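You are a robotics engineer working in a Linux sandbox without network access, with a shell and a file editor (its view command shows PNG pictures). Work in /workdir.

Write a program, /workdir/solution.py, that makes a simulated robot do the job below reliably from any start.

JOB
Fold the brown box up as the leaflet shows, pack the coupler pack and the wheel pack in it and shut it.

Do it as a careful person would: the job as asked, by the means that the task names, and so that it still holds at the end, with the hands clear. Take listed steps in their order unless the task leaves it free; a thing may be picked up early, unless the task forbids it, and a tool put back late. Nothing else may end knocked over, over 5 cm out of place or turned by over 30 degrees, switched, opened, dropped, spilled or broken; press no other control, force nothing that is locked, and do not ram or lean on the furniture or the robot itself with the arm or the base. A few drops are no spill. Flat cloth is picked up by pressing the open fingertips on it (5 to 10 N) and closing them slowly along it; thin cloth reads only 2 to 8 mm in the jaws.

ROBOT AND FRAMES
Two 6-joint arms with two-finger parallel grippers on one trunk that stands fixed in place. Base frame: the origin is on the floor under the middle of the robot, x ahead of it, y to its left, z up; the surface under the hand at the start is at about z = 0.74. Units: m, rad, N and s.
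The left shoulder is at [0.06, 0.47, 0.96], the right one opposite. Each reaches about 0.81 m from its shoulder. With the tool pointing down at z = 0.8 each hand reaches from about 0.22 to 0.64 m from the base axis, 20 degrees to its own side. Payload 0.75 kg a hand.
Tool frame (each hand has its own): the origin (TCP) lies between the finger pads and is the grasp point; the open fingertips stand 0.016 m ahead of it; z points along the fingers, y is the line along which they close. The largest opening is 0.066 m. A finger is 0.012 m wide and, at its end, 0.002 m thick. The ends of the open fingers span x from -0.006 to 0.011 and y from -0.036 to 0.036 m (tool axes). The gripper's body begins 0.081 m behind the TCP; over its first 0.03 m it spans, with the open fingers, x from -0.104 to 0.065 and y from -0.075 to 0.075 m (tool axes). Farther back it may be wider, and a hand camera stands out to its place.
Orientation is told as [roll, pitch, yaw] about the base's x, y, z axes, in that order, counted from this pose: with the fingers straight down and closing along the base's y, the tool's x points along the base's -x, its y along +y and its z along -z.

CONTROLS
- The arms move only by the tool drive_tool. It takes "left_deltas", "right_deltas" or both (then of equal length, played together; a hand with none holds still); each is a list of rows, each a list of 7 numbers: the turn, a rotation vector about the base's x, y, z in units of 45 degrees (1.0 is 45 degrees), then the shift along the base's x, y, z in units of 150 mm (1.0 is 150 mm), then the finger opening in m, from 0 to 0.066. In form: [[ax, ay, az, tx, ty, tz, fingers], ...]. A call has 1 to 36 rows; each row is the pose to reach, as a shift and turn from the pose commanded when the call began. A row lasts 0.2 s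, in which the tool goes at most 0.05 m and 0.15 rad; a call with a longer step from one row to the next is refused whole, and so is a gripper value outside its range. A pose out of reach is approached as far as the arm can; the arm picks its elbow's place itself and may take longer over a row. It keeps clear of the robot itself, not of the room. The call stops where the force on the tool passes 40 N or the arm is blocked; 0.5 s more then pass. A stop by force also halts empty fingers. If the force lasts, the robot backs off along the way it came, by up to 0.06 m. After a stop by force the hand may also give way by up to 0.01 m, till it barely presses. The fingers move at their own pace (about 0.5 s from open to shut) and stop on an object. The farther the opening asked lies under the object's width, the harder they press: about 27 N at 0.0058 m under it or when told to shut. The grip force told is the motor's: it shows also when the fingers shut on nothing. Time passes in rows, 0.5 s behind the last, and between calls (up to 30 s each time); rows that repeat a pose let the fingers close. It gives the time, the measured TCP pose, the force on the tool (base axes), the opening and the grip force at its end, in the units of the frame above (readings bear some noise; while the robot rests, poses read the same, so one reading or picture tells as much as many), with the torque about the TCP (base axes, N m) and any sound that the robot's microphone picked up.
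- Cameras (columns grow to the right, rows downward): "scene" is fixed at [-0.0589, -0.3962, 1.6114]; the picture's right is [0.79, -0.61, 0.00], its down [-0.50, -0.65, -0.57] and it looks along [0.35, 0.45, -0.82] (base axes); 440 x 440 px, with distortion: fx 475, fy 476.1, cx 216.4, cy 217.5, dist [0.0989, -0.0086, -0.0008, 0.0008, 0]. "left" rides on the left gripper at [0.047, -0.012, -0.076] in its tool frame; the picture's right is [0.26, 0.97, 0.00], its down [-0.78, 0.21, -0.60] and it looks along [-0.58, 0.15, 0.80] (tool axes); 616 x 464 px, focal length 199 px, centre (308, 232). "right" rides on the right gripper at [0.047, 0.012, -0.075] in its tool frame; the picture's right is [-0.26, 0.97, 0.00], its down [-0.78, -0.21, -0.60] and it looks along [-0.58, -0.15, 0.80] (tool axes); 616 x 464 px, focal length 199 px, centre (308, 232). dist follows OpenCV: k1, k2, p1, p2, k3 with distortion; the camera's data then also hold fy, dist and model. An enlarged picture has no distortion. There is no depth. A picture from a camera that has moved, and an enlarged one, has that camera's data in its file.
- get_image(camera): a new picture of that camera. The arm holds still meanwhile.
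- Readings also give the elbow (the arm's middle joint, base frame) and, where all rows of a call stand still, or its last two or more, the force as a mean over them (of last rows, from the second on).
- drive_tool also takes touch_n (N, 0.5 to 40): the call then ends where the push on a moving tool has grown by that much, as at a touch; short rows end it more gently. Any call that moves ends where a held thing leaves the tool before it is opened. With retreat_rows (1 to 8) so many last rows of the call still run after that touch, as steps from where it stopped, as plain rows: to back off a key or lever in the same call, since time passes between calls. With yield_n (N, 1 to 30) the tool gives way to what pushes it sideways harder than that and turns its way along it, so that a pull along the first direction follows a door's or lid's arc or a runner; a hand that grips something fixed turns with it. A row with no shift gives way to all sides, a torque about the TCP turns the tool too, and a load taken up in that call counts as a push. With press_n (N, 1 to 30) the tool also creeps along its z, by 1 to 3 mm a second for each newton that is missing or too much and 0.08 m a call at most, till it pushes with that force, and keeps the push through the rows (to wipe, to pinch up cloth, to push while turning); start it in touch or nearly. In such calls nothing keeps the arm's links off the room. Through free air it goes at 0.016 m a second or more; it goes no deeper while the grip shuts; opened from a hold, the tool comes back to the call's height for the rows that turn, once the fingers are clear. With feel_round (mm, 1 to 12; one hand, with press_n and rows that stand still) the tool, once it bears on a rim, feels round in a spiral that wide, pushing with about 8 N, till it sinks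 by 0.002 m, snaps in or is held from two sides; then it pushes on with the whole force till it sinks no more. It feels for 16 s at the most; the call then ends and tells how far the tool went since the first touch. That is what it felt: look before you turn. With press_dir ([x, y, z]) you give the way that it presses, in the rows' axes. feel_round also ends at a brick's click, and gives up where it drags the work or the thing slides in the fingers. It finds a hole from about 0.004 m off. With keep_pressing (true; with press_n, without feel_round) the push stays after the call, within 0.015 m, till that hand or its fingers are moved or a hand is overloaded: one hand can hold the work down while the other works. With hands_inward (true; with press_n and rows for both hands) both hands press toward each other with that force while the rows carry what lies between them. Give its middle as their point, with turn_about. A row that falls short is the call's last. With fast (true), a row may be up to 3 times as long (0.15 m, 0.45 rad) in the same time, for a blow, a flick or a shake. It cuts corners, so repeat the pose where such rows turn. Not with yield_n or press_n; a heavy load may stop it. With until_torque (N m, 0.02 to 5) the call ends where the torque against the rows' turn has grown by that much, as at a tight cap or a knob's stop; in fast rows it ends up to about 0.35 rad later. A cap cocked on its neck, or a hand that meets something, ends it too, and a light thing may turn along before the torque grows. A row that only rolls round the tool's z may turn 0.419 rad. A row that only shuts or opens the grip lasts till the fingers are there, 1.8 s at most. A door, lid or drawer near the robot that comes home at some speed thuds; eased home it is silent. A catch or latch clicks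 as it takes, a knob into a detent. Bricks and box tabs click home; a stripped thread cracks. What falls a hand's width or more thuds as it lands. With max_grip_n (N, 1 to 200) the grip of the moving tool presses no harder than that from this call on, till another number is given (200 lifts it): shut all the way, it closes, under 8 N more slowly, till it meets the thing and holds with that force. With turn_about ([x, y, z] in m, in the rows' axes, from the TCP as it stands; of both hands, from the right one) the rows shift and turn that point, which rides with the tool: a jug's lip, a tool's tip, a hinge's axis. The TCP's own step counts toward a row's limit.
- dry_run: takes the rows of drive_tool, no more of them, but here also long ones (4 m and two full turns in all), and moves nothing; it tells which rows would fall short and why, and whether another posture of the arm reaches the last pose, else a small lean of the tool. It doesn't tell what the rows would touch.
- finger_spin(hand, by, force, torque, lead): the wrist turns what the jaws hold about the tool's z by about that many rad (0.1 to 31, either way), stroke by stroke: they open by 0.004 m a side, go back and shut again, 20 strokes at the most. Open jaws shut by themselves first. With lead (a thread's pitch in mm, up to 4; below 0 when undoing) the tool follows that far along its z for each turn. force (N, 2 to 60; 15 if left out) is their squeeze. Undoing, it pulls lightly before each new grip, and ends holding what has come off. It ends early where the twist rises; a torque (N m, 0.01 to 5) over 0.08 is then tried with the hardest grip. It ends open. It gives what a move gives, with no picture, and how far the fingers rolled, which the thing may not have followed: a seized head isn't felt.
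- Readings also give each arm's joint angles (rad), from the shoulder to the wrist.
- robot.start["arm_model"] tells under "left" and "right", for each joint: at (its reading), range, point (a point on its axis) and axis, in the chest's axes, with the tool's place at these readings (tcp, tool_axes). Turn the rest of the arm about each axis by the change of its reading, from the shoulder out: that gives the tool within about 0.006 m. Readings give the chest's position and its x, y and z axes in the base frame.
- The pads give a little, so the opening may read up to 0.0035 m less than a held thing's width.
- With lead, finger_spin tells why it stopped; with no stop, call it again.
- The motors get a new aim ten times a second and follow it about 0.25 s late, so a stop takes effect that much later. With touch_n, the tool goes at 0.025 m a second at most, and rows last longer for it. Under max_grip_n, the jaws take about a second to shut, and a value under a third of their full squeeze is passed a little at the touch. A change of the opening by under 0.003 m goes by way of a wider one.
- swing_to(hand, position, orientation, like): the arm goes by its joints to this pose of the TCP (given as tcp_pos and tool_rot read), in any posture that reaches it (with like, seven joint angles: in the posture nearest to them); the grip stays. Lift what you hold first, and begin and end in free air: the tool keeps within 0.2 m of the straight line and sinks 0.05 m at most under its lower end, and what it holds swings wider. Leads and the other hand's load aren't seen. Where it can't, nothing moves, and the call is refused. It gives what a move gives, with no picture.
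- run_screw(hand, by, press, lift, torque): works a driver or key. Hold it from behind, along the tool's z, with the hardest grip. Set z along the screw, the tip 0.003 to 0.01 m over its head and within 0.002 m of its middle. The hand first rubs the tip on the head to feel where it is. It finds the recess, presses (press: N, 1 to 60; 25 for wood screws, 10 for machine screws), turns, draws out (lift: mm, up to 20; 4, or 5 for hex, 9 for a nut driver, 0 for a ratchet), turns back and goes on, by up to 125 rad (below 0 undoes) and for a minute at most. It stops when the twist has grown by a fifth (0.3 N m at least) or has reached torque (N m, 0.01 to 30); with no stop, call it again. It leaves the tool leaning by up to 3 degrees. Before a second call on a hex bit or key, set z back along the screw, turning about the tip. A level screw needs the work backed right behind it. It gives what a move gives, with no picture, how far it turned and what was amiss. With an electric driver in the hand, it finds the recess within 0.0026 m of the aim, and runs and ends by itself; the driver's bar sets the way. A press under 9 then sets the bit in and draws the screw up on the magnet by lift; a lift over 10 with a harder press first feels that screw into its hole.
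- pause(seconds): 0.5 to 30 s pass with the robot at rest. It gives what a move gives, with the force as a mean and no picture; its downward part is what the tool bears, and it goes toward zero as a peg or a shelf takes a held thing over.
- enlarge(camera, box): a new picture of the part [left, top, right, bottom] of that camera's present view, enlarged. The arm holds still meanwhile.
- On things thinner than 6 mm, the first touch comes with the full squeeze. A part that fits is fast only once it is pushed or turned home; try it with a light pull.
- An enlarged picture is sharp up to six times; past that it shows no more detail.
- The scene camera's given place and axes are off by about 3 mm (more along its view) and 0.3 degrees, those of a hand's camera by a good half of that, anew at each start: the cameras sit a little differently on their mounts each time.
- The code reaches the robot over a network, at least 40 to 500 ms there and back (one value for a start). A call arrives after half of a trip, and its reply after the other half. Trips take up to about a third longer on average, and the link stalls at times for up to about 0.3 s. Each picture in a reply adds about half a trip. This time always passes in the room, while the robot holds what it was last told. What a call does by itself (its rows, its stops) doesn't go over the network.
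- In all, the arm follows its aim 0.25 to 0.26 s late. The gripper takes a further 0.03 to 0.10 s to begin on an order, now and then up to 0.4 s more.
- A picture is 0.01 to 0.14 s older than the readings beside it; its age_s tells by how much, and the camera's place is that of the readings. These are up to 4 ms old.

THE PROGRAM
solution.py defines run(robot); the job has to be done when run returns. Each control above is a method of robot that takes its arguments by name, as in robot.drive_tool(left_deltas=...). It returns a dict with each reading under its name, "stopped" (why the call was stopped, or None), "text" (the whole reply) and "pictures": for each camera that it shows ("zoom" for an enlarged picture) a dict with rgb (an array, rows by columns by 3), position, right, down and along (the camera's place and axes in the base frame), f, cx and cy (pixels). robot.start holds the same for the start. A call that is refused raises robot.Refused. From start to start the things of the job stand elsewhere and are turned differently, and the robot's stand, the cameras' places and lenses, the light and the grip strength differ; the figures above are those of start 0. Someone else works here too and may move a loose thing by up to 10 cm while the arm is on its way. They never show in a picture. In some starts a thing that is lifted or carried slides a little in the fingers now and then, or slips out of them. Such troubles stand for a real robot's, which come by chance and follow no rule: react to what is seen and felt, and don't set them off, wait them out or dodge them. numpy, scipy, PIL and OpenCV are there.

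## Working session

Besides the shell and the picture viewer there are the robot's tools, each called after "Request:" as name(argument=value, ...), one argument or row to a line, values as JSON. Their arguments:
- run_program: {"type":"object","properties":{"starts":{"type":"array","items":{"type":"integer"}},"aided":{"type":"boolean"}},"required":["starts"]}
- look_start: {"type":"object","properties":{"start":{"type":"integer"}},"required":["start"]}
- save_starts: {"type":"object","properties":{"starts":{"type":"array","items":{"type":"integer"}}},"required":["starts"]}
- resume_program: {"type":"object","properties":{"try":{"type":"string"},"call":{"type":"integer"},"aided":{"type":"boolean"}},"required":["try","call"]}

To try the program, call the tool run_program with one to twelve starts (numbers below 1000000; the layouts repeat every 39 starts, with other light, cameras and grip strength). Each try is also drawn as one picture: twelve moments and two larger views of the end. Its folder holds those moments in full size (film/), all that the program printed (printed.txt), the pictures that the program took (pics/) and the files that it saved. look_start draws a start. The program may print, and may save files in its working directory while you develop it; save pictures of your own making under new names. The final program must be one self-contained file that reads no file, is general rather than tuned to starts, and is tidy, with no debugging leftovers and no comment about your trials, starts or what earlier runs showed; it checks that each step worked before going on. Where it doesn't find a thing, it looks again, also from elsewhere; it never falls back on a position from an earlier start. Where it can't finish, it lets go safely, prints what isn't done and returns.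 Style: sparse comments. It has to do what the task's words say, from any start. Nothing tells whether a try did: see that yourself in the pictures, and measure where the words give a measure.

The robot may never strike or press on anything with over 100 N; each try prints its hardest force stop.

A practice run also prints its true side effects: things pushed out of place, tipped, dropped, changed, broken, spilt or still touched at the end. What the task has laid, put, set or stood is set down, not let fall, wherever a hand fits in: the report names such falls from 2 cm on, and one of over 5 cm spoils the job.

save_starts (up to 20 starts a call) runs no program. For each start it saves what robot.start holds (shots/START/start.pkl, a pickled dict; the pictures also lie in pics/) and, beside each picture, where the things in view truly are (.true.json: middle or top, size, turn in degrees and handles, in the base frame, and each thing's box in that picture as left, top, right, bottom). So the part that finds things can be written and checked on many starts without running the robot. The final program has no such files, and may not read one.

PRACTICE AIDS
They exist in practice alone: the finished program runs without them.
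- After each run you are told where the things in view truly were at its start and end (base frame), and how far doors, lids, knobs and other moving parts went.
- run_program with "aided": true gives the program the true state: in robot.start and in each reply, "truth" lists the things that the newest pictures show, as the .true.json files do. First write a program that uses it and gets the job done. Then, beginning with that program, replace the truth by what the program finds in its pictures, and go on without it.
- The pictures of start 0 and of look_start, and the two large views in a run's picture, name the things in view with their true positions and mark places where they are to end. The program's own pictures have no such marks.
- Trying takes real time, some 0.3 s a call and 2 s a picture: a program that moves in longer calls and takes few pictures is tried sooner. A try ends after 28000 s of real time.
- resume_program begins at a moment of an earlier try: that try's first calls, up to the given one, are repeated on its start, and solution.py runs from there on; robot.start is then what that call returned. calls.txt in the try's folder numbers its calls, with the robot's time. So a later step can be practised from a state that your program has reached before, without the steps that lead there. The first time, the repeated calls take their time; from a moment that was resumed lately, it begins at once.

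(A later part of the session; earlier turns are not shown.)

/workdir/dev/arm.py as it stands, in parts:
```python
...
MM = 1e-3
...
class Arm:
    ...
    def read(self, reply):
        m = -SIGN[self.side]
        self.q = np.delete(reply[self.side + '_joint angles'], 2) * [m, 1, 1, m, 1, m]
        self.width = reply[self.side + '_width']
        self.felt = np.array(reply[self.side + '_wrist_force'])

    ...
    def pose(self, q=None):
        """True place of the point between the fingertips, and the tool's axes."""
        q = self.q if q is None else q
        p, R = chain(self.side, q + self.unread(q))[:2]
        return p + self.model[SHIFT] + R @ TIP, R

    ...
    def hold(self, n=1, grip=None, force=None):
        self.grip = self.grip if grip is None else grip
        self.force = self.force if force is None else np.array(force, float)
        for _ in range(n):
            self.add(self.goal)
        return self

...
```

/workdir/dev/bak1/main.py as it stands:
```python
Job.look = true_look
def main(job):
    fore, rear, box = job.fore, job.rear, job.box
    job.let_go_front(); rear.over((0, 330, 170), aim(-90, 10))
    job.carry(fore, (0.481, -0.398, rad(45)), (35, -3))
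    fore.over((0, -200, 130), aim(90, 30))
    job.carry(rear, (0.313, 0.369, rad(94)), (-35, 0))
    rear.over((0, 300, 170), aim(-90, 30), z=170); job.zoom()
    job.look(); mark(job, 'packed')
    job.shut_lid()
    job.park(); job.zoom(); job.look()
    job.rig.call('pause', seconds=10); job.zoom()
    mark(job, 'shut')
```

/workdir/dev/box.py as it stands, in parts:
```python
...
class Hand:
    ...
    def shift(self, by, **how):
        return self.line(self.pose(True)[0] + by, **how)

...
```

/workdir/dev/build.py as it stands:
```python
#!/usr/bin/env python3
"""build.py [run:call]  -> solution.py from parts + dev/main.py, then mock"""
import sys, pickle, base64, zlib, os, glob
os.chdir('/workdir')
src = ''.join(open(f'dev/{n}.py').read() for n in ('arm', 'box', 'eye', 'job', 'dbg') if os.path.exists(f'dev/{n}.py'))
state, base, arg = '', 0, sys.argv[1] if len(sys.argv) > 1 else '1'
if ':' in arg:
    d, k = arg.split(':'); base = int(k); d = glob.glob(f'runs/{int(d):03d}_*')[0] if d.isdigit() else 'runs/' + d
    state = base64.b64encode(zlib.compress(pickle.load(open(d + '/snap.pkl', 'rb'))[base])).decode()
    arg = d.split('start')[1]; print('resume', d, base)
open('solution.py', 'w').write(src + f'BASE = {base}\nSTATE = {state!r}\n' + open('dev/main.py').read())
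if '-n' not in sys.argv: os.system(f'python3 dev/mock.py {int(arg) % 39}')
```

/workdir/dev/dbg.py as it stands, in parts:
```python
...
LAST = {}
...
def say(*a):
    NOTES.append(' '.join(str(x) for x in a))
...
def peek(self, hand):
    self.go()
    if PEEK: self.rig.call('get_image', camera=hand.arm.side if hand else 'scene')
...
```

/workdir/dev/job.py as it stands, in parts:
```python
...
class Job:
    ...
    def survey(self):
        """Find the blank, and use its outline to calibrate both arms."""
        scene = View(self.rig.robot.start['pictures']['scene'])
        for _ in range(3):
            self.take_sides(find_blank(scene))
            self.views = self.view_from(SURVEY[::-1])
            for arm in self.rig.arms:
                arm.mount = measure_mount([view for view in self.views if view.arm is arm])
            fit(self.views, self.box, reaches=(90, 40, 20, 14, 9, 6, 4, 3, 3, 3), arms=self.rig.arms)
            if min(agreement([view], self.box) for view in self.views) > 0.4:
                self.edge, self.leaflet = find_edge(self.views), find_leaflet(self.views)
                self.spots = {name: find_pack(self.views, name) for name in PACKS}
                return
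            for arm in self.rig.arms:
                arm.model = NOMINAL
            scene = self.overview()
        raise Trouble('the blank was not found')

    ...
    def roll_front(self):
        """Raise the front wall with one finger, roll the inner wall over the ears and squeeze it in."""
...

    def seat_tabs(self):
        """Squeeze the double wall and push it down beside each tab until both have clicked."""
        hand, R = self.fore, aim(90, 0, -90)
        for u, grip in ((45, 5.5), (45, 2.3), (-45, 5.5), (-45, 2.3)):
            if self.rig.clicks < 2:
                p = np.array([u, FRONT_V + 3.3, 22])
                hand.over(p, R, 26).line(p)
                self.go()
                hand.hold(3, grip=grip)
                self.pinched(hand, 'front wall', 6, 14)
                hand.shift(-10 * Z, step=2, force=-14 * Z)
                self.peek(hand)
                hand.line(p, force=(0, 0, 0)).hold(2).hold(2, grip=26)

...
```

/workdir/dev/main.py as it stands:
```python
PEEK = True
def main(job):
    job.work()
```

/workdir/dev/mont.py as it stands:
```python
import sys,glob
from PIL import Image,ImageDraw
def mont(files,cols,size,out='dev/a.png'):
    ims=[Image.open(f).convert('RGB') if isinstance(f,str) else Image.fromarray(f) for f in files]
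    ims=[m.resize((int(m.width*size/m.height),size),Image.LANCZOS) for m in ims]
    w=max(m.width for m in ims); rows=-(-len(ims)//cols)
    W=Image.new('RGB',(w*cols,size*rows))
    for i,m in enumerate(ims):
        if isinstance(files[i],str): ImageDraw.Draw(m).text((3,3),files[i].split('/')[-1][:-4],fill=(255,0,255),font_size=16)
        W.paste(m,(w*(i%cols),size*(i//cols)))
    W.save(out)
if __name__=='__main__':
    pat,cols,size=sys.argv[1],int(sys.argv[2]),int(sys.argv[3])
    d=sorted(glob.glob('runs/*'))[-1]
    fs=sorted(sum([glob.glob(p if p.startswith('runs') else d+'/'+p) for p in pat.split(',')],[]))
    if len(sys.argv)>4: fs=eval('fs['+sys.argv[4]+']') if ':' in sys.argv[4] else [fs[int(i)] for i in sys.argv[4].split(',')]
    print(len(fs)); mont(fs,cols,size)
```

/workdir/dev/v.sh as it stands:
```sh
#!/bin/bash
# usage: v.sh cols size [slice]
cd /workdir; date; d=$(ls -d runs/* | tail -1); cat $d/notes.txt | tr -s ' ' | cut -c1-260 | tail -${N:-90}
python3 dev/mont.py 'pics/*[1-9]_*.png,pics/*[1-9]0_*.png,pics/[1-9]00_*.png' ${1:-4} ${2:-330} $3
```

Request:
run_program(
  starts=[1,2,15,16],
  aided=true,
)

```text
start 1: the program ran to its end; ended at 608 s after 254 calls; force stops 3, the hardest at 51 N; side effects: none; picture: runs/046_start1/film.png
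truly, at the start (base frame, m): brown box middle [0.357, -0.009, 0.741], turned -8.0 degrees; coupler pack middle [0.313, 0.369, 0.748], turned 94.0 degrees; brown box inside top [0.357, -0.008, 0.743], turned -8.0 degrees; wheel pack middle [0.481, -0.398, 0.748], turned 45.0 degrees; brown box inner wall middle [0.337, -0.16, 0.741], turned to -0.0 degrees (shut 90.0, open 0.0); brown box right front ear middle [0.465, -0.12, 0.741], turned to -0.0 degrees (shut 90.0, open 0.0); brown box wall top middle [0.34, -0.132, 0.741], turned to -0.0 degrees (shut 90.0, open 0.0); brown box front wall middle [0.344, -0.103, 0.741], turned to -0.0 degrees (shut 90.0, open 0.0); brown box back wall middle [0.37, 0.084, 0.741], turned to -0.0 degrees (shut 90.0, open 0.0); brown box lid middle [0.382, 0.173, 0.741], turned to -0.0 degrees (shut 90.0, open 0.0); brown box right side middle [0.478, -0.026, 0.741], turned to 0.0 degrees (shut 90.0, open 0.0); brown box left back ear middle [0.249, 0.1, 0.741], turned to 0.0 degrees (shut 90.0, open 0.0); brown box left lid wing middle [0.272, 0.191, 0.741], turned to 0.0 degrees (shut 90.0, open 0.0); brown box left front ear middle [0.223, -0.087, 0.741], turned to -0.0 degrees (shut 90.0, open 0.0); brown box lid flap middle [0.393, 0.257, 0.741], turned to 0.0 degrees (shut 90.0, open 0.0); brown box left side middle [0.236, 0.007, 0.741], turned to 0.0 degrees (shut 90.0, open 0.0)
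truly, at the end (base frame, m): brown box middle [0.372, -0.006, 0.741], turned -3.0 degrees; coupler pack middle [0.313, 0.369, 0.748], turned 94.0 degrees; brown box inside top [0.372, -0.004, 0.743], turned -3.0 degrees; wheel pack middle [0.481, -0.398, 0.748], turned 45.0 degrees; brown box inner wall middle [0.365, -0.119, 0.781], turned to 64.7 degrees (shut 90.0, open 0.0); brown box wall top middle [0.365, -0.126, 0.756], turned to 35.2 degrees (shut 90.0, open 0.0); brown box right front ear middle [0.445, -0.078, 0.775], turned to 84.6 degrees (shut 90.0, open 0.0); brown box left front ear middle [0.3, -0.07, 0.768], turned to 83.8 degrees (shut 90.0, open 0.0); brown box front wall middle [0.366, -0.1, 0.747], turned to 13.3 degrees (shut 90.0, open 0.0); brown box lid flap middle [0.388, 0.263, 0.742], turned to 0.3 degrees (shut 90.0, open 0.0); brown box lid middle [0.383, 0.178, 0.742], turned to -0.0 degrees (shut 90.0, open 0.0); brown box left lid wing middle [0.272, 0.188, 0.742], turned to 0.4 degrees (shut 90.0, open 0.0); brown box left side middle [0.275, 0.0, 0.767], turned to 89.0 degrees (shut 90.0, open 0.0); brown box right side middle [0.477, -0.012, 0.766], turned to 71.4 degrees (shut 90.0, open 0.0); brown box left back ear middle [0.308, 0.065, 0.768], turned to 88.1 degrees (shut 90.0, open 0.0); brown box back wall middle [0.378, 0.089, 0.742], turned to 0.0 degrees (shut 90.0, open 0.0)
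truly, parts that move: brown box inner wall turns from 90 (shut) to 0 (open) degrees: -0 at the start, -0 to 121.3 on the way, 64.7 at the end; brown box right front ear turns from 90 (shut) to 0 (open) degrees: -0 at the start, -36.6 to 144.1 on the way, 84.6 at the end; brown box wall top turns from 90 (shut) to 0 (open) degrees: -0 at the start, -0.3 to 97.2 on the way, 35.2 at the end; brown box front wall turns from 90 (shut) to 0 (open) degrees: -0 at the start, -4.8 to 90.5 on the way, 13.3 at the end; brown box back wall turns from 90 (shut) to 0 (open) degrees: -0 at the start, -2.1 to 2.4 on the way, 0 at the end; brown box lid turns from 90 (shut) to 0 (open) degrees: -0 at the start, -1 to 1.1 on the way, -0 at the end; brown box right side turns from 90 (shut) to 0 (open) degrees: 0 at the start, -0.1 to 148.9 on the way, 71.4 at the end; brown box left back ear turns from 90 (shut) to 0 (open) degrees: 0 at the start, -58.4 to 150.1 on the way, 88.1 at the end

start 2: the program ran to its end; ended at 250 s after 111 calls; force stops 0; side effects: none; picture: runs/046_start2/film.png
truly, at the start (base frame, m): brown box middle [0.434, 0.014, 0.741], turned -174.0 degrees; coupler pack middle [0.411, 0.297, 0.748], turned 124.0 degrees; brown box inside top [0.434, 0.013, 0.743], turned -174.0 degrees; wheel pack middle [0.331, -0.339, 0.748], turned 115.0 degrees; brown box right lid wing middle [0.341, -0.183, 0.741], turned to 0.0 degrees (shut 90.0, open 0.0); brown box lid middle [0.452, -0.169, 0.741], turned to -0.0 degrees (shut 90.0, open 0.0); brown box right back ear middle [0.322, -0.091, 0.741], turned to 0.0 degrees (shut 90.0, open 0.0); brown box back wall middle [0.443, -0.08, 0.741], turned to -0.0 degrees (shut 90.0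, open 0.0); brown box lid flap middle [0.46, -0.254, 0.741], turned to 0.0 degrees (shut 90.0, open 0.0); brown box right side middle [0.312, 0.003, 0.741], turned to 0.0 degrees (shut 90.0, open 0.0); brown box left lid wing middle [0.563, -0.161, 0.741], turned to 0.0 degrees (shut 90.0, open 0.0); brown box right front ear middle [0.303, 0.097, 0.741], turned to -0.0 degrees (shut 90.0, open 0.0); brown box left back ear middle [0.565, -0.068, 0.741], turned to 0.0 degrees (shut 90.0, open 0.0); brown box wall top middle [0.422, 0.138, 0.741], turned to -0.0 degrees (shut 90.0, open 0.0); brown box front wall middle [0.425, 0.109, 0.741], turned to -0.0 degrees (shut 90.0, open 0.0); brown box inner wall middle [0.419, 0.166, 0.741], turned to -0.0 degrees (shut 90.0, open 0.0)
truly, at the end (base frame, m): brown box middle [0.371, 0.004, 0.742], turned -176.0 degrees; coupler pack middle [0.411, 0.297, 0.748], turned 124.0 degrees; brown box inside top [0.371, 0.002, 0.743], turned -176.0 degrees; wheel pack middle [0.331, -0.339, 0.748], turned 115.0 degrees; brown box right front ear middle [0.256, 0.089, 0.767], turned to -27.9 degrees (shut 90.0, open 0.0); brown box wall top middle [0.363, 0.127, 0.742], turned to 0.5 degrees (shut 90.0, open 0.0); brown box inner wall middle [0.362, 0.156, 0.743], turned to -0.0 degrees (shut 90.0, open 0.0); brown box front wall middle [0.365, 0.098, 0.742], turned to 0.8 degrees (shut 90.0, open 0.0); brown box left front ear middle [0.476, 0.104, 0.764], turned to -15.9 degrees (shut 90.0, open 0.0); brown box lid flap middle [0.388, -0.265, 0.742], turned to 1.1 degrees (shut 90.0, open 0.0); brown box lid middle [0.382, -0.18, 0.741], turned to 0.5 degrees (shut 90.0, open 0.0); brown box right side middle [0.275, -0.002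, 0.767], turned to 90.4 degrees (shut 90.0, open 0.0); brown box right lid wing middle [0.272, -0.19, 0.742], turned to 0.2 degrees (shut 90.0, open 0.0); brown box left side middle [0.474, 0.01, 0.766], turned to 74.8 degrees (shut 90.0, open 0.0); brown box right back ear middle [0.267, -0.094, 0.768], turned to -27.9 degrees (shut 90.0, open 0.0); brown box back wall middle [0.377, -0.091, 0.742], turned to -0.7 degrees (shut 90.0, open 0.0)
truly, parts that move: brown box right lid wing turns from 90 (shut) to 0 (open) degrees: 0 at the start, 0 to 0.2 on the way, 0.2 at the end; brown box lid turns from 90 (shut) to 0 (open) degrees: -0 at the start, -0.3 to 5 on the way, 0.5 at the end; brown box right back ear turns from 90 (shut) to 0 (open) degrees: 0 at the start, -54.8 to 0.2 on the way, -27.9 at the end; brown box back wall turns from 90 (shut) to 0 (open) degrees: -0 at the start, -6.9 to 0.2 on the way, -0.7 at the end; brown box lid flap turns from 90 (shut) to 0 (open) degrees: 0 at the start, 0 to 1.1 on the way, 1.1 at the end; brown box right side turns from 90 (shut) to 0 (open) degrees: 0 at the start, 0 to 153.6 on the way, 90.4 at the end; brown box left lid wing turns from 90 (shut) to 0 (open) degrees: 0 at the start, 0 to 0.2 on the way, 0.2 at the end; brown box right front ear turns from 90 (shut) to 0 (open) degrees: -0 at the start, -54.9 to 0.2 on the way, -27.9 at the end

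start 15: the program ran to its end; ended at 533 s after 227 calls; force stops 4, the hardest at 57 N; side effects: none; picture: runs/046_start15/film.png
truly, at the start (base frame, m): brown box middle [0.291, -0.063, 0.741], turned -18.0 degrees; coupler pack middle [0.324, 0.294, 0.748], turned -49.0 degrees; brown box inside top [0.291, -0.062, 0.743], turned -18.0 degrees; wheel pack middle [0.422, -0.434, 0.748], turned 94.0 degrees; brown box back wall middle [0.32, 0.027, 0.741], turned to -0.0 degrees (shut 90.0, open 0.0); brown box lid middle [0.348, 0.112, 0.741], turned to -0.0 degrees (shut 90.0, open 0.0); brown box right lid wing middle [0.455, 0.08, 0.741], turned to 0.0 degrees (shut 90.0, open 0.0); brown box right back ear middle [0.436, -0.012, 0.741], turned to 0.0 degrees (shut 90.0, open 0.0); brown box lid flap middle [0.375, 0.193, 0.741], turned to 0.0 degrees (shut 90.0, open 0.0); brown box left lid wing middle [0.244, 0.149, 0.741], turned to 0.0 degrees (shut 90.0, open 0.0); brown box left back ear middle [0.204, 0.064, 0.741], turned to 0.0 degrees (shut 90.0, open 0.0); box leaflet middle [0.607, 0.051, 0.873], turned -88.0 degrees; brown box right side middle [0.407, -0.101, 0.741], turned to 0.0 degrees (shut 90.0, open 0.0); blue lead middle [0.501, -0.532, 0.743]; brown box left side middle [0.175, -0.025, 0.741], turned to -0.0 degrees (shut 90.0, open 0.0); brown box right front ear middle [0.377, -0.191, 0.741], turned to -0.0 degrees (shut 90.0, open 0.0)
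truly, at the end (base frame, m): brown box middle [0.359, 0.004, 0.742], turned 3.0 degrees; coupler pack middle [0.323, 0.347, 0.748], turned -108.0 degrees; brown box inside top [0.359, 0.006, 0.743], turned 3.0 degrees; wheel pack middle [0.422, -0.434, 0.748], turned 94.0 degrees; brown box right front ear middle [0.43, -0.06, 0.766], turned to 84.4 degrees (shut 90.0, open 0.0); brown box left front ear middle [0.259, -0.096, 0.766], turned to -15.1 degrees (shut 90.0, open 0.0); brown box inner wall middle [0.368, -0.147, 0.743], turned to -0.0 degrees (shut 90.0, open 0.0); brown box wall top middle [0.366, -0.119, 0.742], turned to 0.6 degrees (shut 90.0, open 0.0); brown box lid middle [0.348, 0.188, 0.742], turned to -0.0 degrees (shut 90.0, open 0.0); brown box lid flap middle [0.343, 0.273, 0.742], turned to 0.2 degrees (shut 90.0, open 0.0); brown box front wall middle [0.365, -0.09, 0.742], turned to 0.9 degrees (shut 90.0, open 0.0); brown box right lid wing middle [0.459, 0.198, 0.742], turned to 0.2 degrees (shut 90.0, open 0.0); brown box left side middle [0.261, -0.001, 0.767], turned to 85.3 degrees (shut 90.0, open 0.0); brown box right back ear middle [0.465, 0.1, 0.767], turned to -33.3 degrees (shut 90.0, open 0.0); brown box left lid wing middle [0.237, 0.185, 0.742], turned to 0.5 degrees (shut 90.0, open 0.0); brown box back wall middle [0.353, 0.099, 0.742], turned to -0.0 degrees (shut 90.0, open 0.0)
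truly, parts that move: brown box back wall turns from 90 (shut) to 0 (open) degrees: -0 at the start, -1.5 to 0.2 on the way, -0 at the end; brown box lid turns from 90 (shut) to 0 (open) degrees: -0 at the start, -0.2 to 1.1 on the way, -0 at the end; brown box right lid wing turns from 90 (shut) to 0 (open) degrees: 0 at the start, -0.1 to 0.3 on the way, 0.2 at the end; brown box right back ear turns from 90 (shut) to 0 (open) degrees: 0 at the start, -69.9 to 0.2 on the way, -33.3 at the end; brown box lid flap turns from 90 (shut) to 0 (open) degrees: 0 at the start, 0 to 0.2 on the way, 0.2 at the end; brown box left lid wing turns from 90 (shut) to 0 (open) degrees: 0 at the start, 0 to 0.5 on the way, 0.5 at the end; brown box left back ear turns from 90 (shut) to 0 (open) degrees: 0 at the start, -66.7 to 0.2 on the way, -31.9 at the end; brown box right side turns from 90 (shut) to 0 (open) degrees: 0 at the start, 0 to 158.4 on the way, 91.8 at the end

start 16: the program ran to its end; ended at 453 s after 158 calls; force stops 0; side effects: none; picture: runs/046_start16/film.png
truly, at the start (base frame, m): brown box middle [0.446, -0.029, 0.741], turned 1.0 degrees; coupler pack middle [0.525, 0.347, 0.748], turned 39.0 degrees; brown box inside top [0.446, -0.028, 0.743], turned 1.0 degrees; wheel pack middle [0.381, -0.305, 0.748], turned 77.0 degrees; brown box left front ear middle [0.325, -0.127, 0.741], turned to -0.0 degrees (shut 90.0, open 0.0); brown box left lid wing middle [0.331, 0.156, 0.741], turned to 0.0 degrees (shut 90.0, open 0.0); brown box left back ear middle [0.322, 0.063, 0.741], turned to 0.0 degrees (shut 90.0, open 0.0); brown box left side middle [0.323, -0.032, 0.741], turned to 0.0 degrees (shut 90.0, open 0.0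); brown box front wall middle [0.447, -0.124, 0.741], turned to -0.0 degrees (shut 90.0, open 0.0); brown box lid middle [0.442, 0.155, 0.741], turned to -0.0 degrees (shut 90.0, open 0.0); brown box wall top middle [0.448, -0.153, 0.741], turned to -0.0 degrees (shut 90.0, open 0.0); brown box back wall middle [0.444, 0.065, 0.741], turned to -0.0 degrees (shut 90.0, open 0.0); brown box inner wall middle [0.448, -0.181, 0.741], turned to -0.0 degrees (shut 90.0, open 0.0); brown box lid flap middle [0.441, 0.24, 0.741], turned to 0.0 degrees (shut 90.0, open 0.0); brown box right lid wing middle [0.553, 0.16, 0.741], turned to 0.0 degrees (shut 90.0, open 0.0); brown box right front ear middle [0.569, -0.122, 0.741], turned to -0.0 degrees (shut 90.0, open 0.0)
truly, at the end (base frame, m): brown box middle [0.37, -0.011, 0.742], turned -3.0 degrees; coupler pack middle [0.525, 0.347, 0.748], turned 39.0 degrees; brown box inside top [0.37, -0.009, 0.743], turned -3.0 degrees; wheel pack middle [0.381, -0.305, 0.748], turned 77.0 degrees; brown box left front ear middle [0.254, -0.096, 0.767], turned to -30.4 degrees (shut 90.0, open 0.0); brown box left side middle [0.274, -0.006, 0.767], turned to 91.2 degrees (shut 90.0, open 0.0); brown box left back ear middle [0.265, 0.085, 0.768], turned to -30.4 degrees (shut 90.0, open 0.0); brown box front wall middle [0.364, -0.106, 0.742], turned to 0.3 degrees (shut 90.0, open 0.0); brown box lid middle [0.38, 0.173, 0.741], turned to 0.4 degrees (shut 90.0, open 0.0); brown box left lid wing middle [0.27, 0.182, 0.742], turned to 0.2 degrees (shut 90.0, open 0.0); brown box wall top middle [0.362, -0.135, 0.742], turned to 0.4 degrees (shut 90.0, open 0.0); brown box inner wall middle [0.361, -0.163, 0.742], turned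 to -0.0 degrees (shut 90.0, open 0.0); brown box back wall middle [0.375, 0.083, 0.742], turned to -0.6 degrees (shut 90.0, open 0.0); brown box lid flap middle [0.385, 0.258, 0.742], turned to 0.2 degrees (shut 90.0, open 0.0); brown box right side middle [0.469, -0.017, 0.767], turned to 82.9 degrees (shut 90.0, open 0.0); brown box right front ear middle [0.48, -0.108, 0.765], turned to -32.9 degrees (shut 90.0, open 0.0)
truly, parts that move: brown box left front ear turns from 90 (shut) to 0 (open) degrees: -0 at the start, -58 to 0.1 on the way, -30.4 at the end; brown box left lid wing turns from 90 (shut) to 0 (open) degrees: 0 at the start, 0 to 0.2 on the way, 0.2 at the end; brown box left back ear turns from 90 (shut) to 0 (open) degrees: 0 at the start, -58 to 0.1 on the way, -30.4 at the end; brown box left side turns from 90 (shut) to 0 (open) degrees: 0 at the start, 0 to 154.6 on the way, 91.2 at the end; brown box front wall turns from 90 (shut) to 0 (open) degrees: -0 at the start, -0.1 to 0.3 on the way, 0.3 at the end; brown box lid turns from 90 (shut) to 0 (open) degrees: -0 at the start, -0.2 to 0.5 on the way, 0.4 at the end; brown box wall top turns from 90 (shut) to 0 (open) degrees: -0 at the start, -0 to 0.5 on the way, 0.4 at the end; brown box back wall turns from 90 (shut) to 0 (open) degrees: -0 at the start, -0.7 to 0.3 on the way, -0.6 at the end
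```

```bash
cd /workdir; cat > dev/n.sh <<'EOF'
#!/bin/bash
# n.sh run [start] : look lines and troubles
for d in /workdir/runs/$(printf %03d $1)_start${2:-*}; do echo "= ${d##*/}"; grep -E '##|!!|\*\*' $d/notes.txt | sed 's/^## look //' | cut -c1-${W:-170} | tail -${N:-99}; done
EOF
chmod +x dev/n.sh; dev/n.sh 46
```

```text
= 046_start1
## survey 18 t22 at 353 -10 -7.5 err -4.4 -0.5 0.2 q0.95/12
## edge 0.195 leaflet [ 685. -206.  605.  206.] [array([ 460., -400.]), array([310., 355.])]
23 t32 at 369 -9 -2.0 err -4.9 0.2 0.2 q0.97/2
35 t72 at 363 -9 -4.3 err -4.5 -0.3 0.2 q0.96/2 fs=6(6)
40 t80 at 370 -8 -1.4 err -4.9 0.9 0.2 q0.97/2
52 t121 at 365 -9 -3.5 err -4.4 -0.3 0.1 q0.87/2 fs=88(88) ffe=0(-16) fbe=0(-16)
57 t130 at 398 -10 -0.4 err -5.2 0.1 0.3 q0.87/2 ffe=0(-16) fbe=0(-16)
65 t153 at 397 -7 -0.3 err -5.0 0.0 0.2 q0.88/2 ns=2(3) ffe=0(-16) fbe=0(-16)
77 t192 at 396 -3 -0.2 err -4.3 -0.4 0.1 q0.75/2 ns=92(91) ffe=0(-16) nfe=0(-30) fbe=0(-16) nbe=0(-30)
82 t200 at 374 -8 -2.1 err -4.8 -0.5 0.3 q0.77/2 ffe=0(-16) nfe=0(-30) fbe=0(-16) nbe=0(-30)
96 t253 at 374 -6 -1.7 err -5.8 0.9 0.1 q0.88/2 ffe=92(85) nfe=104(84) fbe=0(-16) nbe=0(-30)
103 t285 fold_ear l: e -3,1,18 F -1,3,1 w5.3/1 !! stopped in row 7 (left hand): the force on the tool passed its limit at 48 N (the readings are from after the stop); the
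!! While trying to turn the ears in: a hand was stopped on its way.
108 t297 at 386 -12 -3.8 err -5.3 -0.2 0.2 q0.79/2 ns=92(75) nfe=104(84) fbe=89(151) nbe=-28(-16)
113 t305 at 372 -11 -3.5 err -4.7 -1.1 0.0 q0.81/2 ns=92(75) nfe=104(84) fbe=89(151) nbe=-28(-17)
115 t316 fold_ear l: e 1,0,22 F -1,2,1 w32.1/0 !! stopped in row 35 (left hand): the force on the tool passed its limit at 51 N (the readings are from after the stop); th
!! While trying to turn the ears in: a hand was stopped on its way.
120 t328 at 374 -12 -4.1 err -5.4 -0.4 0.2 q0.85/2 ns=92(83) nfe=104(84) fbe=87(151) nbe=-24(-18)
129 t363 at 376 -15 -4.4 err -4.4 -0.5 0.2 q0.97/2 nfe=104(84) fbe=93(89) nbe=90(88)
136 t377 at 376 -12 -4.9 err -5.1 0.3 0.2 q0.93/2 nfe=104(84) front=17(13) top=1(1) inner=-7(1)
152 t409 at 374 -9 -4.9 err -5.8 1.1 -0.0 q0.88/2 nfe=104(87) front=52(50) top=72(51) inner=37(58)
162 t430 roll_front r: e 0,-1,0 F 1,2,-0 w31.6/0 !! stopped in row 1 (right hand): the held thing left the tool; the commanded pose is now the measured one
!! While trying to lock the front wall: a hand was stopped on its way.
164 t434 let_go r: e 1,2,-69 F 0,-0,1 w30.4/3 !! stopped in row 2 (right hand): the held thing left the tool; the commanded pose is now the measured one
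167 t440 at 379 11 -4.5 err -5.6 0.5 -0.0 q0.87/2 nfe=104(87) front=52(50) top=64(41) inner=38(64)
178 t460 at 368 -10 -2.9 err -11.8 -23.1 0.0 q0.12/6 nfe=104(84) front=52(17) top=64(40) inner=38(64)
!! While trying to lock the front wall: the box was lost from sight.
183 t468 at 374 11 -2.9 err -5.7 -2.5 -0.0 q0.75/2 nfe=104(84) front=27(17) top=8(40) inner=95(64)
188 t476 at 370 -6 -3.2 err -4.6 -0.7 0.2 q0.68/2 nfe=104(84) front=27(16) top=8(41) inner=95(68)
203 t507 at 368 -2 -3.4 err -4.7 1.2 0.1 q0.79/2 nfe=104(84) front=15(14) top=30(35) inner=70(62)
219 t538 at 367 1 -3.0 err -4.9 0.7 0.2 q0.86/2 nfe=104(84) front=12(14) top=63(37) inner=39(64)
228 t557 roll_front r: e 6,-6,28 F -3,-3,4 w38.6/1 !! stopped in row 2 (right hand): the force on the tool passed its limit at 40 N (the readings are from after the stop)
!! While trying to lock the front wall: a hand was stopped on its way.
233 t568 at 375 13 -2.4 err -4.3 0.0 0.2 q0.84/2 nfe=104(87) front=22(22) top=52(41) inner=58(68)
238 t577 at 369 -8 -3.2 err -4.4 0.1 0.3 q0.66/2 nfe=104(84) top=52(41) inner=58(70)
254 t608 at 367 -5 -3.2 err -5.2 0.7 0.2 q0.80/2 fs=88(71) nfe=104(84) front=18(13) top=18(35) inner=82(65)
!! Traceback run:1322 main:1332 work:1203 fold_front:983 achieve:798 | Trouble('could not lock the front wall')
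= 046_start15
## survey 18 t22 at 293 -63 -18.2 err 2.1 0.2 -0.1 q0.95/12
## edge 0.19 leaflet [ 526. -160.  504.  260.] [array([ 415., -420.]), array([325., 285.])]
30 t43 at 293 -62 -18.2 err 2.2 0.7 -0.1 q0.96/2
35 t53 at 328 -13 -3.1 err 1.9 0.9 -0.1 q0.97/2
43 t77 at 324 -14 -5.0 err 1.9 0.5 -0.1 q0.97/2 fs=-0(0)
48 t86 at 327 -9 -2.0 err 1.8 0.5 -0.0 q0.97/2
56 t110 at 323 -10 -3.8 err 1.9 0.7 -0.1 q0.97/2 fs=-0(0)
64 t135 at 320 -11 -5.5 err 2.3 0.5 -0.1 q0.97/2 fs=3(3)
69 t144 at 327 -9 -2.1 err 2.1 0.6 0.0 q0.97/2
81 t184 at 323 -11 -4.0 err 1.9 0.4 -0.0 q0.79/2 fs=93(93) ffe=0(-35) fbe=0(-35)
86 t195 at 387 -11 6.5 err 1.8 0.1 -0.0 q0.83/2 ffe=0(-22) fbe=0(-35)
91 t204 at 389 -10 6.7 err 1.8 0.6 -0.0 q0.83/2 ffe=0(-20) fbe=0(-35)
96 t212 at 389 -11 6.7 err 1.5 0.4 0.1 q0.82/2 ffe=0(-19) fbe=0(-35)
101 t221 at 393 -10 7.6 err 1.6 0.3 0.0 q0.82/2 ffe=0(-13) fbe=0(-35)
!! While trying to fold up the near side: could not slide the blank into reach.
106 t227 at 393 -10 7.5 err 1.8 0.2 0.0 q0.83/2 ns=-0(0) ffe=0(-13) fbe=0(-35)
111 t236 at 393 -9 7.8 err 1.7 0.2 -0.0 q0.82/2 ffe=0(-13) fbe=0(-35)
116 t244 at 393 -9 7.7 err 1.9 0.5 0.0 q0.81/2 ffe=0(-13) fbe=0(-35)
121 t253 at 393 -9 7.7 err 1.8 0.8 0.1 q0.82/2 ffe=0(-13) fbe=0(-35)
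126 t261 at 396 -10 8.4 err 1.7 0.2 -0.0 q0.83/2 fbe=0(-35)
134 t286 at 394 -7 8.2 err 1.7 0.5 -0.1 q0.82/2 ns=-1(0) ffe=0(-11) fbe=0(-35)
139 t294 at 397 -8 8.8 err 1.8 0.2 -0.0 q0.83/2 fbe=0(-35)
147 t319 at 397 -3 8.9 err 1.6 0.2 -0.1 q0.83/2 ns=3(4) fbe=0(-33)
159 t360 at 396 0 8.9 err 1.3 0.3 0.0 q0.71/2 ns=94(93) nfe=0(-36) fbe=0(-33) nbe=0(-23)
164 t370 at 383 -4 5.0 err 2.0 0.3 0.0 q0.71/2 ffe=0(-15) nfe=0(-36) fbe=0(-33) nbe=0(-36)
169 t379 at 376 -5 3.3 err 1.5 0.4 -0.0 q0.73/2 ffe=0(-16) nfe=0(-36) fbe=0(-33) nbe=0(-36)
174 t387 at 371 -7 1.9 err 1.8 0.2 -0.0 q0.73/2 ffe=0(-16) nfe=0(-36) fbe=0(-33) nbe=0(-36)
179 t396 at 368 -8 0.8 err 1.7 0.3 -0.1 q0.72/2 ffe=0(-16) nfe=0(-36) fbe=0(-33) nbe=0(-36)
186 t427 fold_ear r: e -4,3,14 F 1,2,-0 w15.4/0 !! stopped in row 5 (right hand): the force on the tool passed its limit at 46 N (the readings are from after the stop); t
!! While trying to turn the ears in: a hand was stopped on its way.
191 t438 at 366 11 4.3 err 2.1 0.2 -0.1 q0.76/2 ns=94(83) ffe=110(85) nfe=-28(-20) fbe=0(-33) nbe=0(-34)
196 t447 at 363 -6 -0.4 err 1.7 0.9 -0.0 q0.79/2 ns=94(83) ffe=110(84) fbe=0(-33) nbe=0(-34)
198 t458 fold_ear r: e -5,1,20 F -3,-6,1 w24.4/0 !! stopped in row 33 (right hand): the force on the tool passed its limit at 57 N (the readings are from after the stop);
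!! While trying to turn the ears in: a hand was stopped on its way.
203 t470 at 373 -1 0.9 err 1.5 0.6 -0.0 q0.74/2 ns=94(80) ffe=104(84) nfe=-31(-20) fbe=0(-33) nbe=0(-34)
208 t478 at 366 -5 -0.3 err 1.8 0.3 -0.0 q0.74/2 ns=94(81) ffe=104(84) nfe=-31(-20) fbe=0(-33) nbe=0(-34)
210 t490 fold_ear r: e -3,1,21 F -1,-0,-0 w14.0/0 !! stopped in row 33 (right hand): the force on the tool passed its limit at 51 N (the readings are from after the stop)
!! While trying to turn the ears in: a hand was stopped on its way.
215 t501 at 377 -0 1.2 err 1.8 0.5 0.1 q0.76/2 ns=94(80) ffe=102(84) nfe=-31(-20) fbe=0(-33) nbe=0(-34)
220 t510 at 365 -6 -0.6 err 2.0 0.1 -0.0 q0.76/2 ns=94(81) ffe=102(84) nfe=-31(-20) fbe=0(-33) nbe=0(-34)
222 t521 fold_ear r: e -4,0,19 F -3,-5,-0 w26.9/0 !! stopped in row 33 (right hand): the force on the tool passed its limit at 57 N (the readings are from after the stop)
!! While trying to turn the ears in: a hand was stopped on its way.
227 t532 at 361 5 3.3 err 1.9 0.8 0.0 q0.77/2 ffe=112(84) nfe=-22(-15) fbe=0(-33) nbe=0(-34)
!! Traceback run:1322 main:1332 work:1202 fold_ears:910 achieve:798 | Trouble('could not turn the ears in')
= 046_start16
## survey 18 t31 at 449 -29 1.4 err 3.1 0.4 0.3 q0.87/12
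## edge 0.29 leaflet [ 787. -170.  693.  240.] [array([ 385., -285.]), array([520., 335.])]
23 t44 at 384 -14 -0.5 err 3.1 0.4 0.2 q0.77/2
28 t55 at 374 -11 -0.5 err 3.3 -0.0 0.2 q0.78/2
39 t89 at 369 -11 -2.5 err 3.2 -0.1 0.3 q0.67/4 fs=5(5)
51 t135 at 364 -11 -4.8 err 3.3 0.2 0.2 q0.63/2 fs=94(94) ffe=0(-38) fbe=0(-38)
56 t148 at 449 -11 -0.3 err 3.1 0.2 0.3 q0.69/2 ffe=0(-38) fbe=0(-38)
64 t176 at 446 -8 -0.2 err 2.8 0.1 0.3 q0.78/2 ns=-5(0) ffe=0(-38) fbe=0(-38)
75 t209 at 443 -5 -0.1 err 3.0 0.3 0.4 q0.68/4 ns=-1(0) ffe=0(-38) fbe=0(-38)
80 t222 at 451 -9 -0.1 err 3.2 0.5 0.4 q0.84/2 ffe=0(-38) fbe=0(-38)
88 t249 at 448 -6 -0.1 err 2.9 0.4 0.3 q0.86/2 ns=-1(0) ffe=0(-38) fbe=0(-38)
96 t277 at 446 -3 -0.1 err 3.1 0.2 0.3 q0.86/2 ns=-2(0) ffe=0(-38) fbe=0(-38)
104 t304 at 446 1 -0.0 err 3.4 -0.4 0.4 q0.82/2 ns=1(4) ffe=0(-38) fbe=0(-38)
109 t315 at 451 -9 -0.6 err 2.8 0.4 0.3 q0.83/2 ffe=0(-38) fbe=0(-38)
121 t361 at 450 -4 -0.3 err 2.7 0.0 0.2 q0.62/2 ns=89(92) ffe=0(-38) nfe=0(-30) fbe=0(-38) nbe=0(-30)
132 t387 at 368 -10 -2.9 err -13.7 -0.2 -0.1 q0.22/6 ffe=0(-38) nfe=0(-30) fbe=0(-38) nbe=0(-30)
!! While trying to turn the ears in: the box was lost from sight.
137 t398 at 385 -9 -2.4 err 3.7 0.3 0.3 q0.64/2 ffe=-39(-38) nfe=-32(-30) fbe=0(-38) nbe=0(-30)
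145 t415 at 372 -11 -3.2 err 3.8 0.3 0.3 q0.68/4 fbe=0(-38) nbe=0(-30)
!! While trying to turn the ears in: the far front ear is not between the fingers.
158 t452 at 372 -11 -3.2 err 1.8 0.4 0.1 q0.46/6 fs=94(83) ffe=-39(-33) nfe=-32(-30) fbe=0(-38) nbe=0(-30)
!! Traceback run:1322 main:1332 work:1202 fold_ears:910 achieve:796 look:1296 look:769 | Trouble('the box was lost from sight')
= 046_start2
## survey 18 t21 at 435 18 5.8 err 1.1 4.0 0.2 q0.97/12
## edge 0.195 leaflet [ 627. -229.  583.  189.] [array([ 335., -320.]), array([410., 295.])]
23 t30 at 435 18 5.7 err 1.2 4.0 0.2 q0.98/2
28 t40 at 384 14 3.2 err 1.5 3.7 0.2 q0.98/2
33 t48 at 377 13 2.2 err 1.7 3.2 0.2 q0.99/2
41 t72 at 372 14 4.3 err 1.2 3.5 0.2 q0.98/2 fs=2(3)
53 t112 at 366 14 6.4 err 1.5 3.5 0.3 q0.88/2 fs=90(90) ffe=0(-23) fbe=0(-23)
58 t120 at 400 11 1.2 err 1.4 3.6 0.1 q0.89/2 ffe=0(-23) fbe=0(-23)
66 t144 at 398 7 1.2 err 1.1 3.4 0.2 q0.88/2 ns=5(5) ffe=0(-23) fbe=0(-23)
78 t183 at 398 4 1.0 err 1.2 3.4 0.3 q0.74/2 ns=92(91) ffe=0(-23) nfe=0(-28) fbe=0(-23) nbe=0(-28)
83 t191 at 374 10 2.9 err 1.4 3.8 0.2 q0.75/2 ffe=0(-23) nfe=0(-28) fbe=0(-23) nbe=0(-28)
!! While trying to turn the ears in: the far front ear is not between the fingers.
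90 t206 at 371 8 3.9 err 1.2 3.6 0.1 q0.73/2 fs=90(72) ffe=-18(-10) nfe=-28(-28) fbe=0(-23) nbe=0(-28)
!! While trying to turn the ears in: the far front ear is not between the fingers.
97 t221 at 366 6 4.8 err 1.1 3.2 0.2 q0.72/2 fs=90(72) ffe=-18(-10) nfe=-28(-28) fbe=0(-23) nbe=0(-28)
!! While trying to turn the ears in: the far front ear is not between the fingers.
104 t235 at 370 7 4.3 err 1.0 3.2 0.3 q0.75/2 fs=90(76) ffe=-19(-16) nfe=-28(-28) fbe=0(-23) nbe=0(-28)
!! While trying to turn the ears in: the far front ear is not between the fingers.
111 t250 at 372 7 3.8 err 1.1 3.3 0.3 q0.73/2 fs=90(75) ffe=-19(-16) nfe=-28(-28) fbe=0(-23) nbe=0(-28)
!! Traceback run:1322 main:1332 work:1202 fold_ears:910 achieve:798 | Trouble('could not turn the ears in')
```

```bash
cd /workdir; grep -v '^##' runs/046_start15/notes.txt | awk '$1>=31 && $1<=80 || $1>=160 && $1<=171' | cut -c1-120; echo; grep -v '^##' runs/046_start1/notes.txt | awk '$1>=130 && $1<=163' | cut -c1-130
```

```text
31 t47 act l: e -1,1,-1 F 4,-2,12 w0.0/21 r: e -1,-1,-2 F 3,1,12 w0.0/21
32 t50 achieve l: e -1,1,1 F 6,-6,-0 w0.0/21 r: e -3,-4,-2 F -10,-9,13 w0.0/21
36 t61 raise_side l: e -0,1,-1 F -2,4,22 w39.8/0
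37 t65 raise_side r: e 1,-1,-1 F 0,-0,6 w65.5/0
38 t67 raise_side r: e -3,-7,1 F 22,8,4 w66.1/1
39 t71 raise_side r: e -17,2,-3 F 10,8,-5 w65.8/0
  40 pic r 322 -16 -4.8 
44 t82 act l: e -1,0,-1 F 1,3,18 w0.0/22 r: e 1,-1,-1 F 3,4,11 w0.0/21
45 t83 achieve l: e 1,2,0 F 9,-4,-1 w0.0/20 r: e -4,-2,-1 F -10,-6,12 w0.0/21
49 t94 raise_side l: e -1,-1,-0 F -1,-1,25 w39.8/0
50 t98 raise_side r: e 1,-0,-1 F 2,1,6 w65.5/0
51 t100 raise_side r: e -2,-6,0 F 23,8,3 w66.1/0
52 t104 raise_side r: e -17,4,-3 F 10,9,-6 w65.8/0
  53 pic r 322 -13 -3.7 
57 t118 raise_side l: e -1,-1,-0 F -1,4,22 w39.8/0
58 t122 raise_side r: e 1,-1,-2 F -1,-1,5 w65.5/0
59 t124 raise_side r: e -3,-7,-0 F 22,8,4 w66.1/0
60 t128 raise_side r: e -21,4,-4 F 10,7,-6 w65.8/0
  61 pic r 318 -13 -5.3 fs=3
65 t139 act l: e -1,-1,0 F 2,1,17 w0.0/21 r: e -0,1,-1 F 4,3,12 w0.0/20
66 t141 achieve l: e 2,1,-0 F 9,-5,1 w0.0/21 r: e -5,1,-1 F -10,-5,11 w0.0/21
70 t151 raise_side l: e -1,-1,-0 F 1,4,24 w40.0/0
71 t155 raise_side r: e 1,-1,-2 F -3,-2,7 w65.5/0
72 t157 raise_side r: e -3,-6,1 F 19,7,4 w66.1/0
73 t161 raise_side r: e -1,-6,-2 F 16,6,-6 w66.1/0
  74 pic r 322 -13 -3.3 fs=27
75 t165 raise_side r: e 4,1,7 F 10,2,14 w66.1/0
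  76 pic r 322 -13 -3.3 fs=143 ffe=-16 fbe=-16
78 t178 achieve r: e 1,1,1 F -1,-0,-6 w65.8/0
160 t364 act l: e -2,-1,-0 F 1,1,15 w0.0/22 r: e 0,-1,-2 F -6,-5,16 w0.0/20
161 t366 achieve l: e -1,3,-1 F -7,7,14 w0.0/21 r: e 4,-2,-1 F 9,4,2 w0.0/20
165 t374 act l: e -1,-1,-0 F 4,-3,10 w0.0/21 r: e 1,-0,-1 F 0,1,12 w0.0/21
166 t376 achieve l: e 1,2,-0 F -7,6,14 w0.0/21 r: e 4,-1,-0 F 9,4,2 w0.0/22
170 t383 act l: e -1,-1,-0 F 3,-0,14 w0.0/21 r: e 0,-1,-2 F 0,1,16 w0.0/21
171 t384 achieve l: e -1,2,-0 F -7,6,13 w0.0/21 r: e 1,-2,-2 F 8,4,1 w0.0/21

130 t366 rock l: e -1,2,-3 F 8,-2,0 w66.0/0 r: e -2,1,2 F 0,2,3 w29.9/0
131 t368 rock r: e -2,2,1 F 1,0,8 w1.9/30
132 t373 rock r: e 2,4,6 F -3,-10,5 w1.9/30
133 t375 achieve r: e 1,2,1 F 0,-1,-4 w29.9/0
137 t384 roll_front l: e -1,-0,-1 F 0,1,20 w19.6/0
139 t394 roll_front r: e 3,4,6 F -3,-5,7 w65.8/0
  140 pic r 382 -11 -4.7 fs=86 ns=88 ffe=92 nfe=90 front=90 top=52 inner=34
141 t395 roll_front r: e 3,1,4 F -4,-6,6 w48.1/1
  142 pic r 382 -11 -4.6 ffe=89 front=87 top=63 inner=35
143 t396 roll_front r: e 2,-1,1 F -4,-7,5 w41.3/1
  144 pic r 382 -11 -4.6 fs=89 top=86
145 t398 roll_front r: e -2,2,-1 F -2,-1,6 w31.3/1
  146 pic r 382 -11 -4.6 fs=90 ns=90 front=89 top=97 inner=53
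147 t400 roll_front r: e -1,3,2 F 7,13,-5 w11.9/30
  148 pic r 382 -12 -4.8 top=71 inner=103
149 t402 roll_front r: e 3,0,2 F 1,1,-6 w25.7/0
153 t417 roll_front l: e 1,-2,-1 F 2,-1,20 w19.9/0
154 t424 roll_front r: e 2,2,1 F -3,-4,3 w66.0/1
  155 pic r 380 -10 -4.9 front=64
156 t426 roll_front r: e 1,-5,-5 F -7,-10,1 w49.5/7
  157 pic r 380 -10 -4.9 ffe=88 nfe=88 front=73 top=43 inner=75
158 t427 roll_front r: e 2,-3,-0 F -5,-11,7 w44.5/18
  159 pic r 380 -10 -4.9 fs=90 ffe=91 nfe=91 front=78 top=18 inner=106
160 t429 roll_front r: e 2,3,8 F -4,-6,13 w38.8/20
  161 pic r 380 -10 -4.8 nfe=89 front=86 top=16 inner=120
162 t430 roll_front r: e 0,-1,0 F 1,2,-0 w31.6/0 !! stopped in row 1 (right hand): the held thing left the tool; the commanded pos
163 t434 let_go l: e 12,-14,30 F 6,-6,-4 w37.9/0
```

```bash
cd /workdir; grep -v '^##' runs/037_start1/notes.txt | tail -16 | cut -c1-110; python3 - <<'EOF'
s = open('dev/job.py').read()
a, b = s.index("        for _ in range(3):\n            high"), s.index("    def seat_tabs(")
s = s[:a] + '''        for _ in range(3):
            high = hand.pose()[0][2] - 11
            if high > 1.5:
                hand.shift(-high * Z)
                self.peek(hand)
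        hand.shift(-10 * Y, grip=0, force=(0, 0, 0)).hold(2)
        self.peek(hand)

''' + s[b:]
open('dev/job.py', 'w').write(s)
open('dev/main.py', 'w').write('''PEEK = True
def main(job):
    job.roll_front(); h = job.fore
    for k in range(4):
        h.hold(3, grip=h.arm.width / MM + 3.5); job.peek(h)
        h.hold(3, grip=0); job.peek(h)
        say(h.pose()[0], LAST['box'].angle['top'] if 'box' in LAST else 0)
''')
EOF
python3 dev/build.py 046_start1:136
```

```text
121 t326 r: e -1,0,-1 F 1,2,3 w26.2/0
  122 pic r 370 -3 -5.8 inner=109
  A [89.8, 69.6, 108.8]
== MARK deep 123
124 t332 r: e -1,-2,-0 F 6,5,26 w49.6/0
  125 pic r 370 -3 -5.8 
  A [89.7, 70.1, 108.3]
126 t334 r: e 1,2,2 F 0,1,-5 w50.2/0
  127 pic r 368 -5 -5.8 
  A [89.8, 69.8, 108.6]
128 t336 l: e -1,1,1 F 8,-3,-2 w65.8/0 r: e 1,-0,0 F 7,6,-2 w66.0/0
  129 pic r 368 -5 -5.8 
  130 pic l 368 -5 -5.8 
== MARK front 131
132 t338 l: e 0,-1,2 F -6,6,4 w65.8/0
  133 pic l 368 -5 -5.8 
roll_front:946 hands -4@4/5
roll_front:951 hands -3@0/1
 mock 33 s
resume runs/046_start1 136
```

Request:
resume_program(
  try="046_start1",
  call=136,
  aided=true,
)

```text
start 1: the program ran to its end; ended at 397 s after 9 calls; force stops 2, the hardest at 51 N; side effects: spares box is still touched; spares box front is still touched; spares box inner is still touched; picture: runs/047_start1/film.png
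truly, at the start (base frame, m): brown box middle [0.357, -0.009, 0.741], turned -8.0 degrees; coupler pack middle [0.313, 0.369, 0.748], turned 94.0 degrees; brown box inside top [0.357, -0.008, 0.743], turned -8.0 degrees; wheel pack middle [0.481, -0.398, 0.748], turned 45.0 degrees; brown box inner wall middle [0.337, -0.16, 0.741], turned to -0.0 degrees (shut 90.0, open 0.0); brown box right front ear middle [0.465, -0.12, 0.741], turned to -0.0 degrees (shut 90.0, open 0.0); brown box wall top middle [0.34, -0.132, 0.741], turned to -0.0 degrees (shut 90.0, open 0.0); brown box front wall middle [0.344, -0.103, 0.741], turned to -0.0 degrees (shut 90.0, open 0.0); brown box back wall middle [0.37, 0.084, 0.741], turned to -0.0 degrees (shut 90.0, open 0.0); brown box lid middle [0.382, 0.173, 0.741], turned to -0.0 degrees (shut 90.0, open 0.0); brown box right side middle [0.478, -0.026, 0.741], turned to 0.0 degrees (shut 90.0, open 0.0); brown box left back ear middle [0.249, 0.1, 0.741], turned to 0.0 degrees (shut 90.0, open 0.0); brown box left lid wing middle [0.272, 0.191, 0.741], turned to 0.0 degrees (shut 90.0, open 0.0); brown box left front ear middle [0.223, -0.087, 0.741], turned to -0.0 degrees (shut 90.0, open 0.0); brown box lid flap middle [0.393, 0.257, 0.741], turned to 0.0 degrees (shut 90.0, open 0.0); brown box left side middle [0.236, 0.007, 0.741], turned to 0.0 degrees (shut 90.0, open 0.0)
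truly, at the end (base frame, m): brown box middle [0.383, -0.011, 0.741], turned -5.0 degrees; coupler pack middle [0.313, 0.369, 0.748], turned 94.0 degrees; brown box inside top [0.383, -0.01, 0.743], turned -5.0 degrees; wheel pack middle [0.481, -0.398, 0.748], turned 45.0 degrees; brown box wall top middle [0.377, -0.078, 0.792], turned to 97.0 degrees (shut 90.0, open 0.0); brown box inner wall middle [0.379, -0.057, 0.773], turned to 41.0 degrees (shut 90.0, open 0.0); brown box front wall middle [0.377, -0.081, 0.767], turned to 89.0 degrees (shut 90.0, open 0.0); brown box back wall middle [0.39, 0.083, 0.742], turned to 0.2 degrees (shut 90.0, open 0.0); brown box left back ear middle [0.32, 0.06, 0.767], turned to 88.2 degrees (shut 90.0, open 0.0); brown box right front ear middle [0.444, -0.082, 0.767], turned to 89.6 degrees (shut 90.0, open 0.0); brown box right back ear middle [0.456, 0.049, 0.767], turned to 88.9 degrees (shut 90.0, open 0.0); brown box left side middle [0.287, -0.004, 0.767], turned to 90.0 degrees (shut 90.0, open 0.0); brown box right side middle [0.479, -0.019, 0.767], turned to 90.0 degrees (shut 90.0, open 0.0); brown box lid middle [0.397, 0.172, 0.742], turned to -0.2 degrees (shut 90.0, open 0.0); brown box left lid wing middle [0.287, 0.184, 0.742], turned to 0.2 degrees (shut 90.0, open 0.0); brown box right lid wing middle [0.508, 0.167, 0.742], turned to 0.3 degrees (shut 90.0, open 0.0)
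truly, parts that move: brown box inner wall turns from 90 (shut) to 0 (open) degrees: -0 at the start, -0 to 41 on the way, 41 at the end; brown box right front ear turns from 90 (shut) to 0 (open) degrees: -0 at the start, -36.6 to 144.1 on the way, 89.6 at the end; brown box wall top turns from 90 (shut) to 0 (open) degrees: -0 at the start, -0.3 to 97 on the way, 97 at the end; brown box front wall turns from 90 (shut) to 0 (open) degrees: -0 at the start, -4.8 to 90.5 on the way, 89 at the end; brown box back wall turns from 90 (shut) to 0 (open) degrees: -0 at the start, -1.5 to 2.4 on the way, 0.2 at the end; brown box lid turns from 90 (shut) to 0 (open) degrees: -0 at the start, -0.3 to 1.1 on the way, -0.2 at the end; brown box right side turns from 90 (shut) to 0 (open) degrees: 0 at the start, -0.1 to 148.9 on the way, 90 at the end; brown box left back ear turns from 90 (shut) to 0 (open) degrees: 0 at the start, -58.4 to 150.1 on the way, 88.2 at the end
```

```bash
cd /workdir; dev/v.sh 4 260 2:10
```

```text
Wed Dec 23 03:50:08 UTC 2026
137 t384 roll_front l: e 0,-0,-1 F 2,1,23 w19.6/0
139 t394 roll_front r: e 3,3,4 F -5,-7,5 w66.0/0
 140 pic r 383 -11 -4.5 fs=86 ns=88 ffe=92 nfe=90 front=90 top=54 inner=33
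141 t395 roll_front r: e 2,1,4 F -4,-6,5 w48.1/1
 142 pic r 383 -11 -4.4 ffe=89 front=87 top=64
143 t396 roll_front r: e 3,-1,1 F -5,-7,6 w41.3/0
 144 pic r 383 -11 -4.5 fs=89 top=87
145 t397 roll_front r: e 0,2,9 F -2,0,-0 w34.2/1 !! stopped in row 4 (right hand): the held thing left the tool; the commanded pose is now the measured one
!! Traceback run:1319 main:1329 roll_front:946 peek:1279 go:717 | Trouble('a hand was stopped on its way')
2
```

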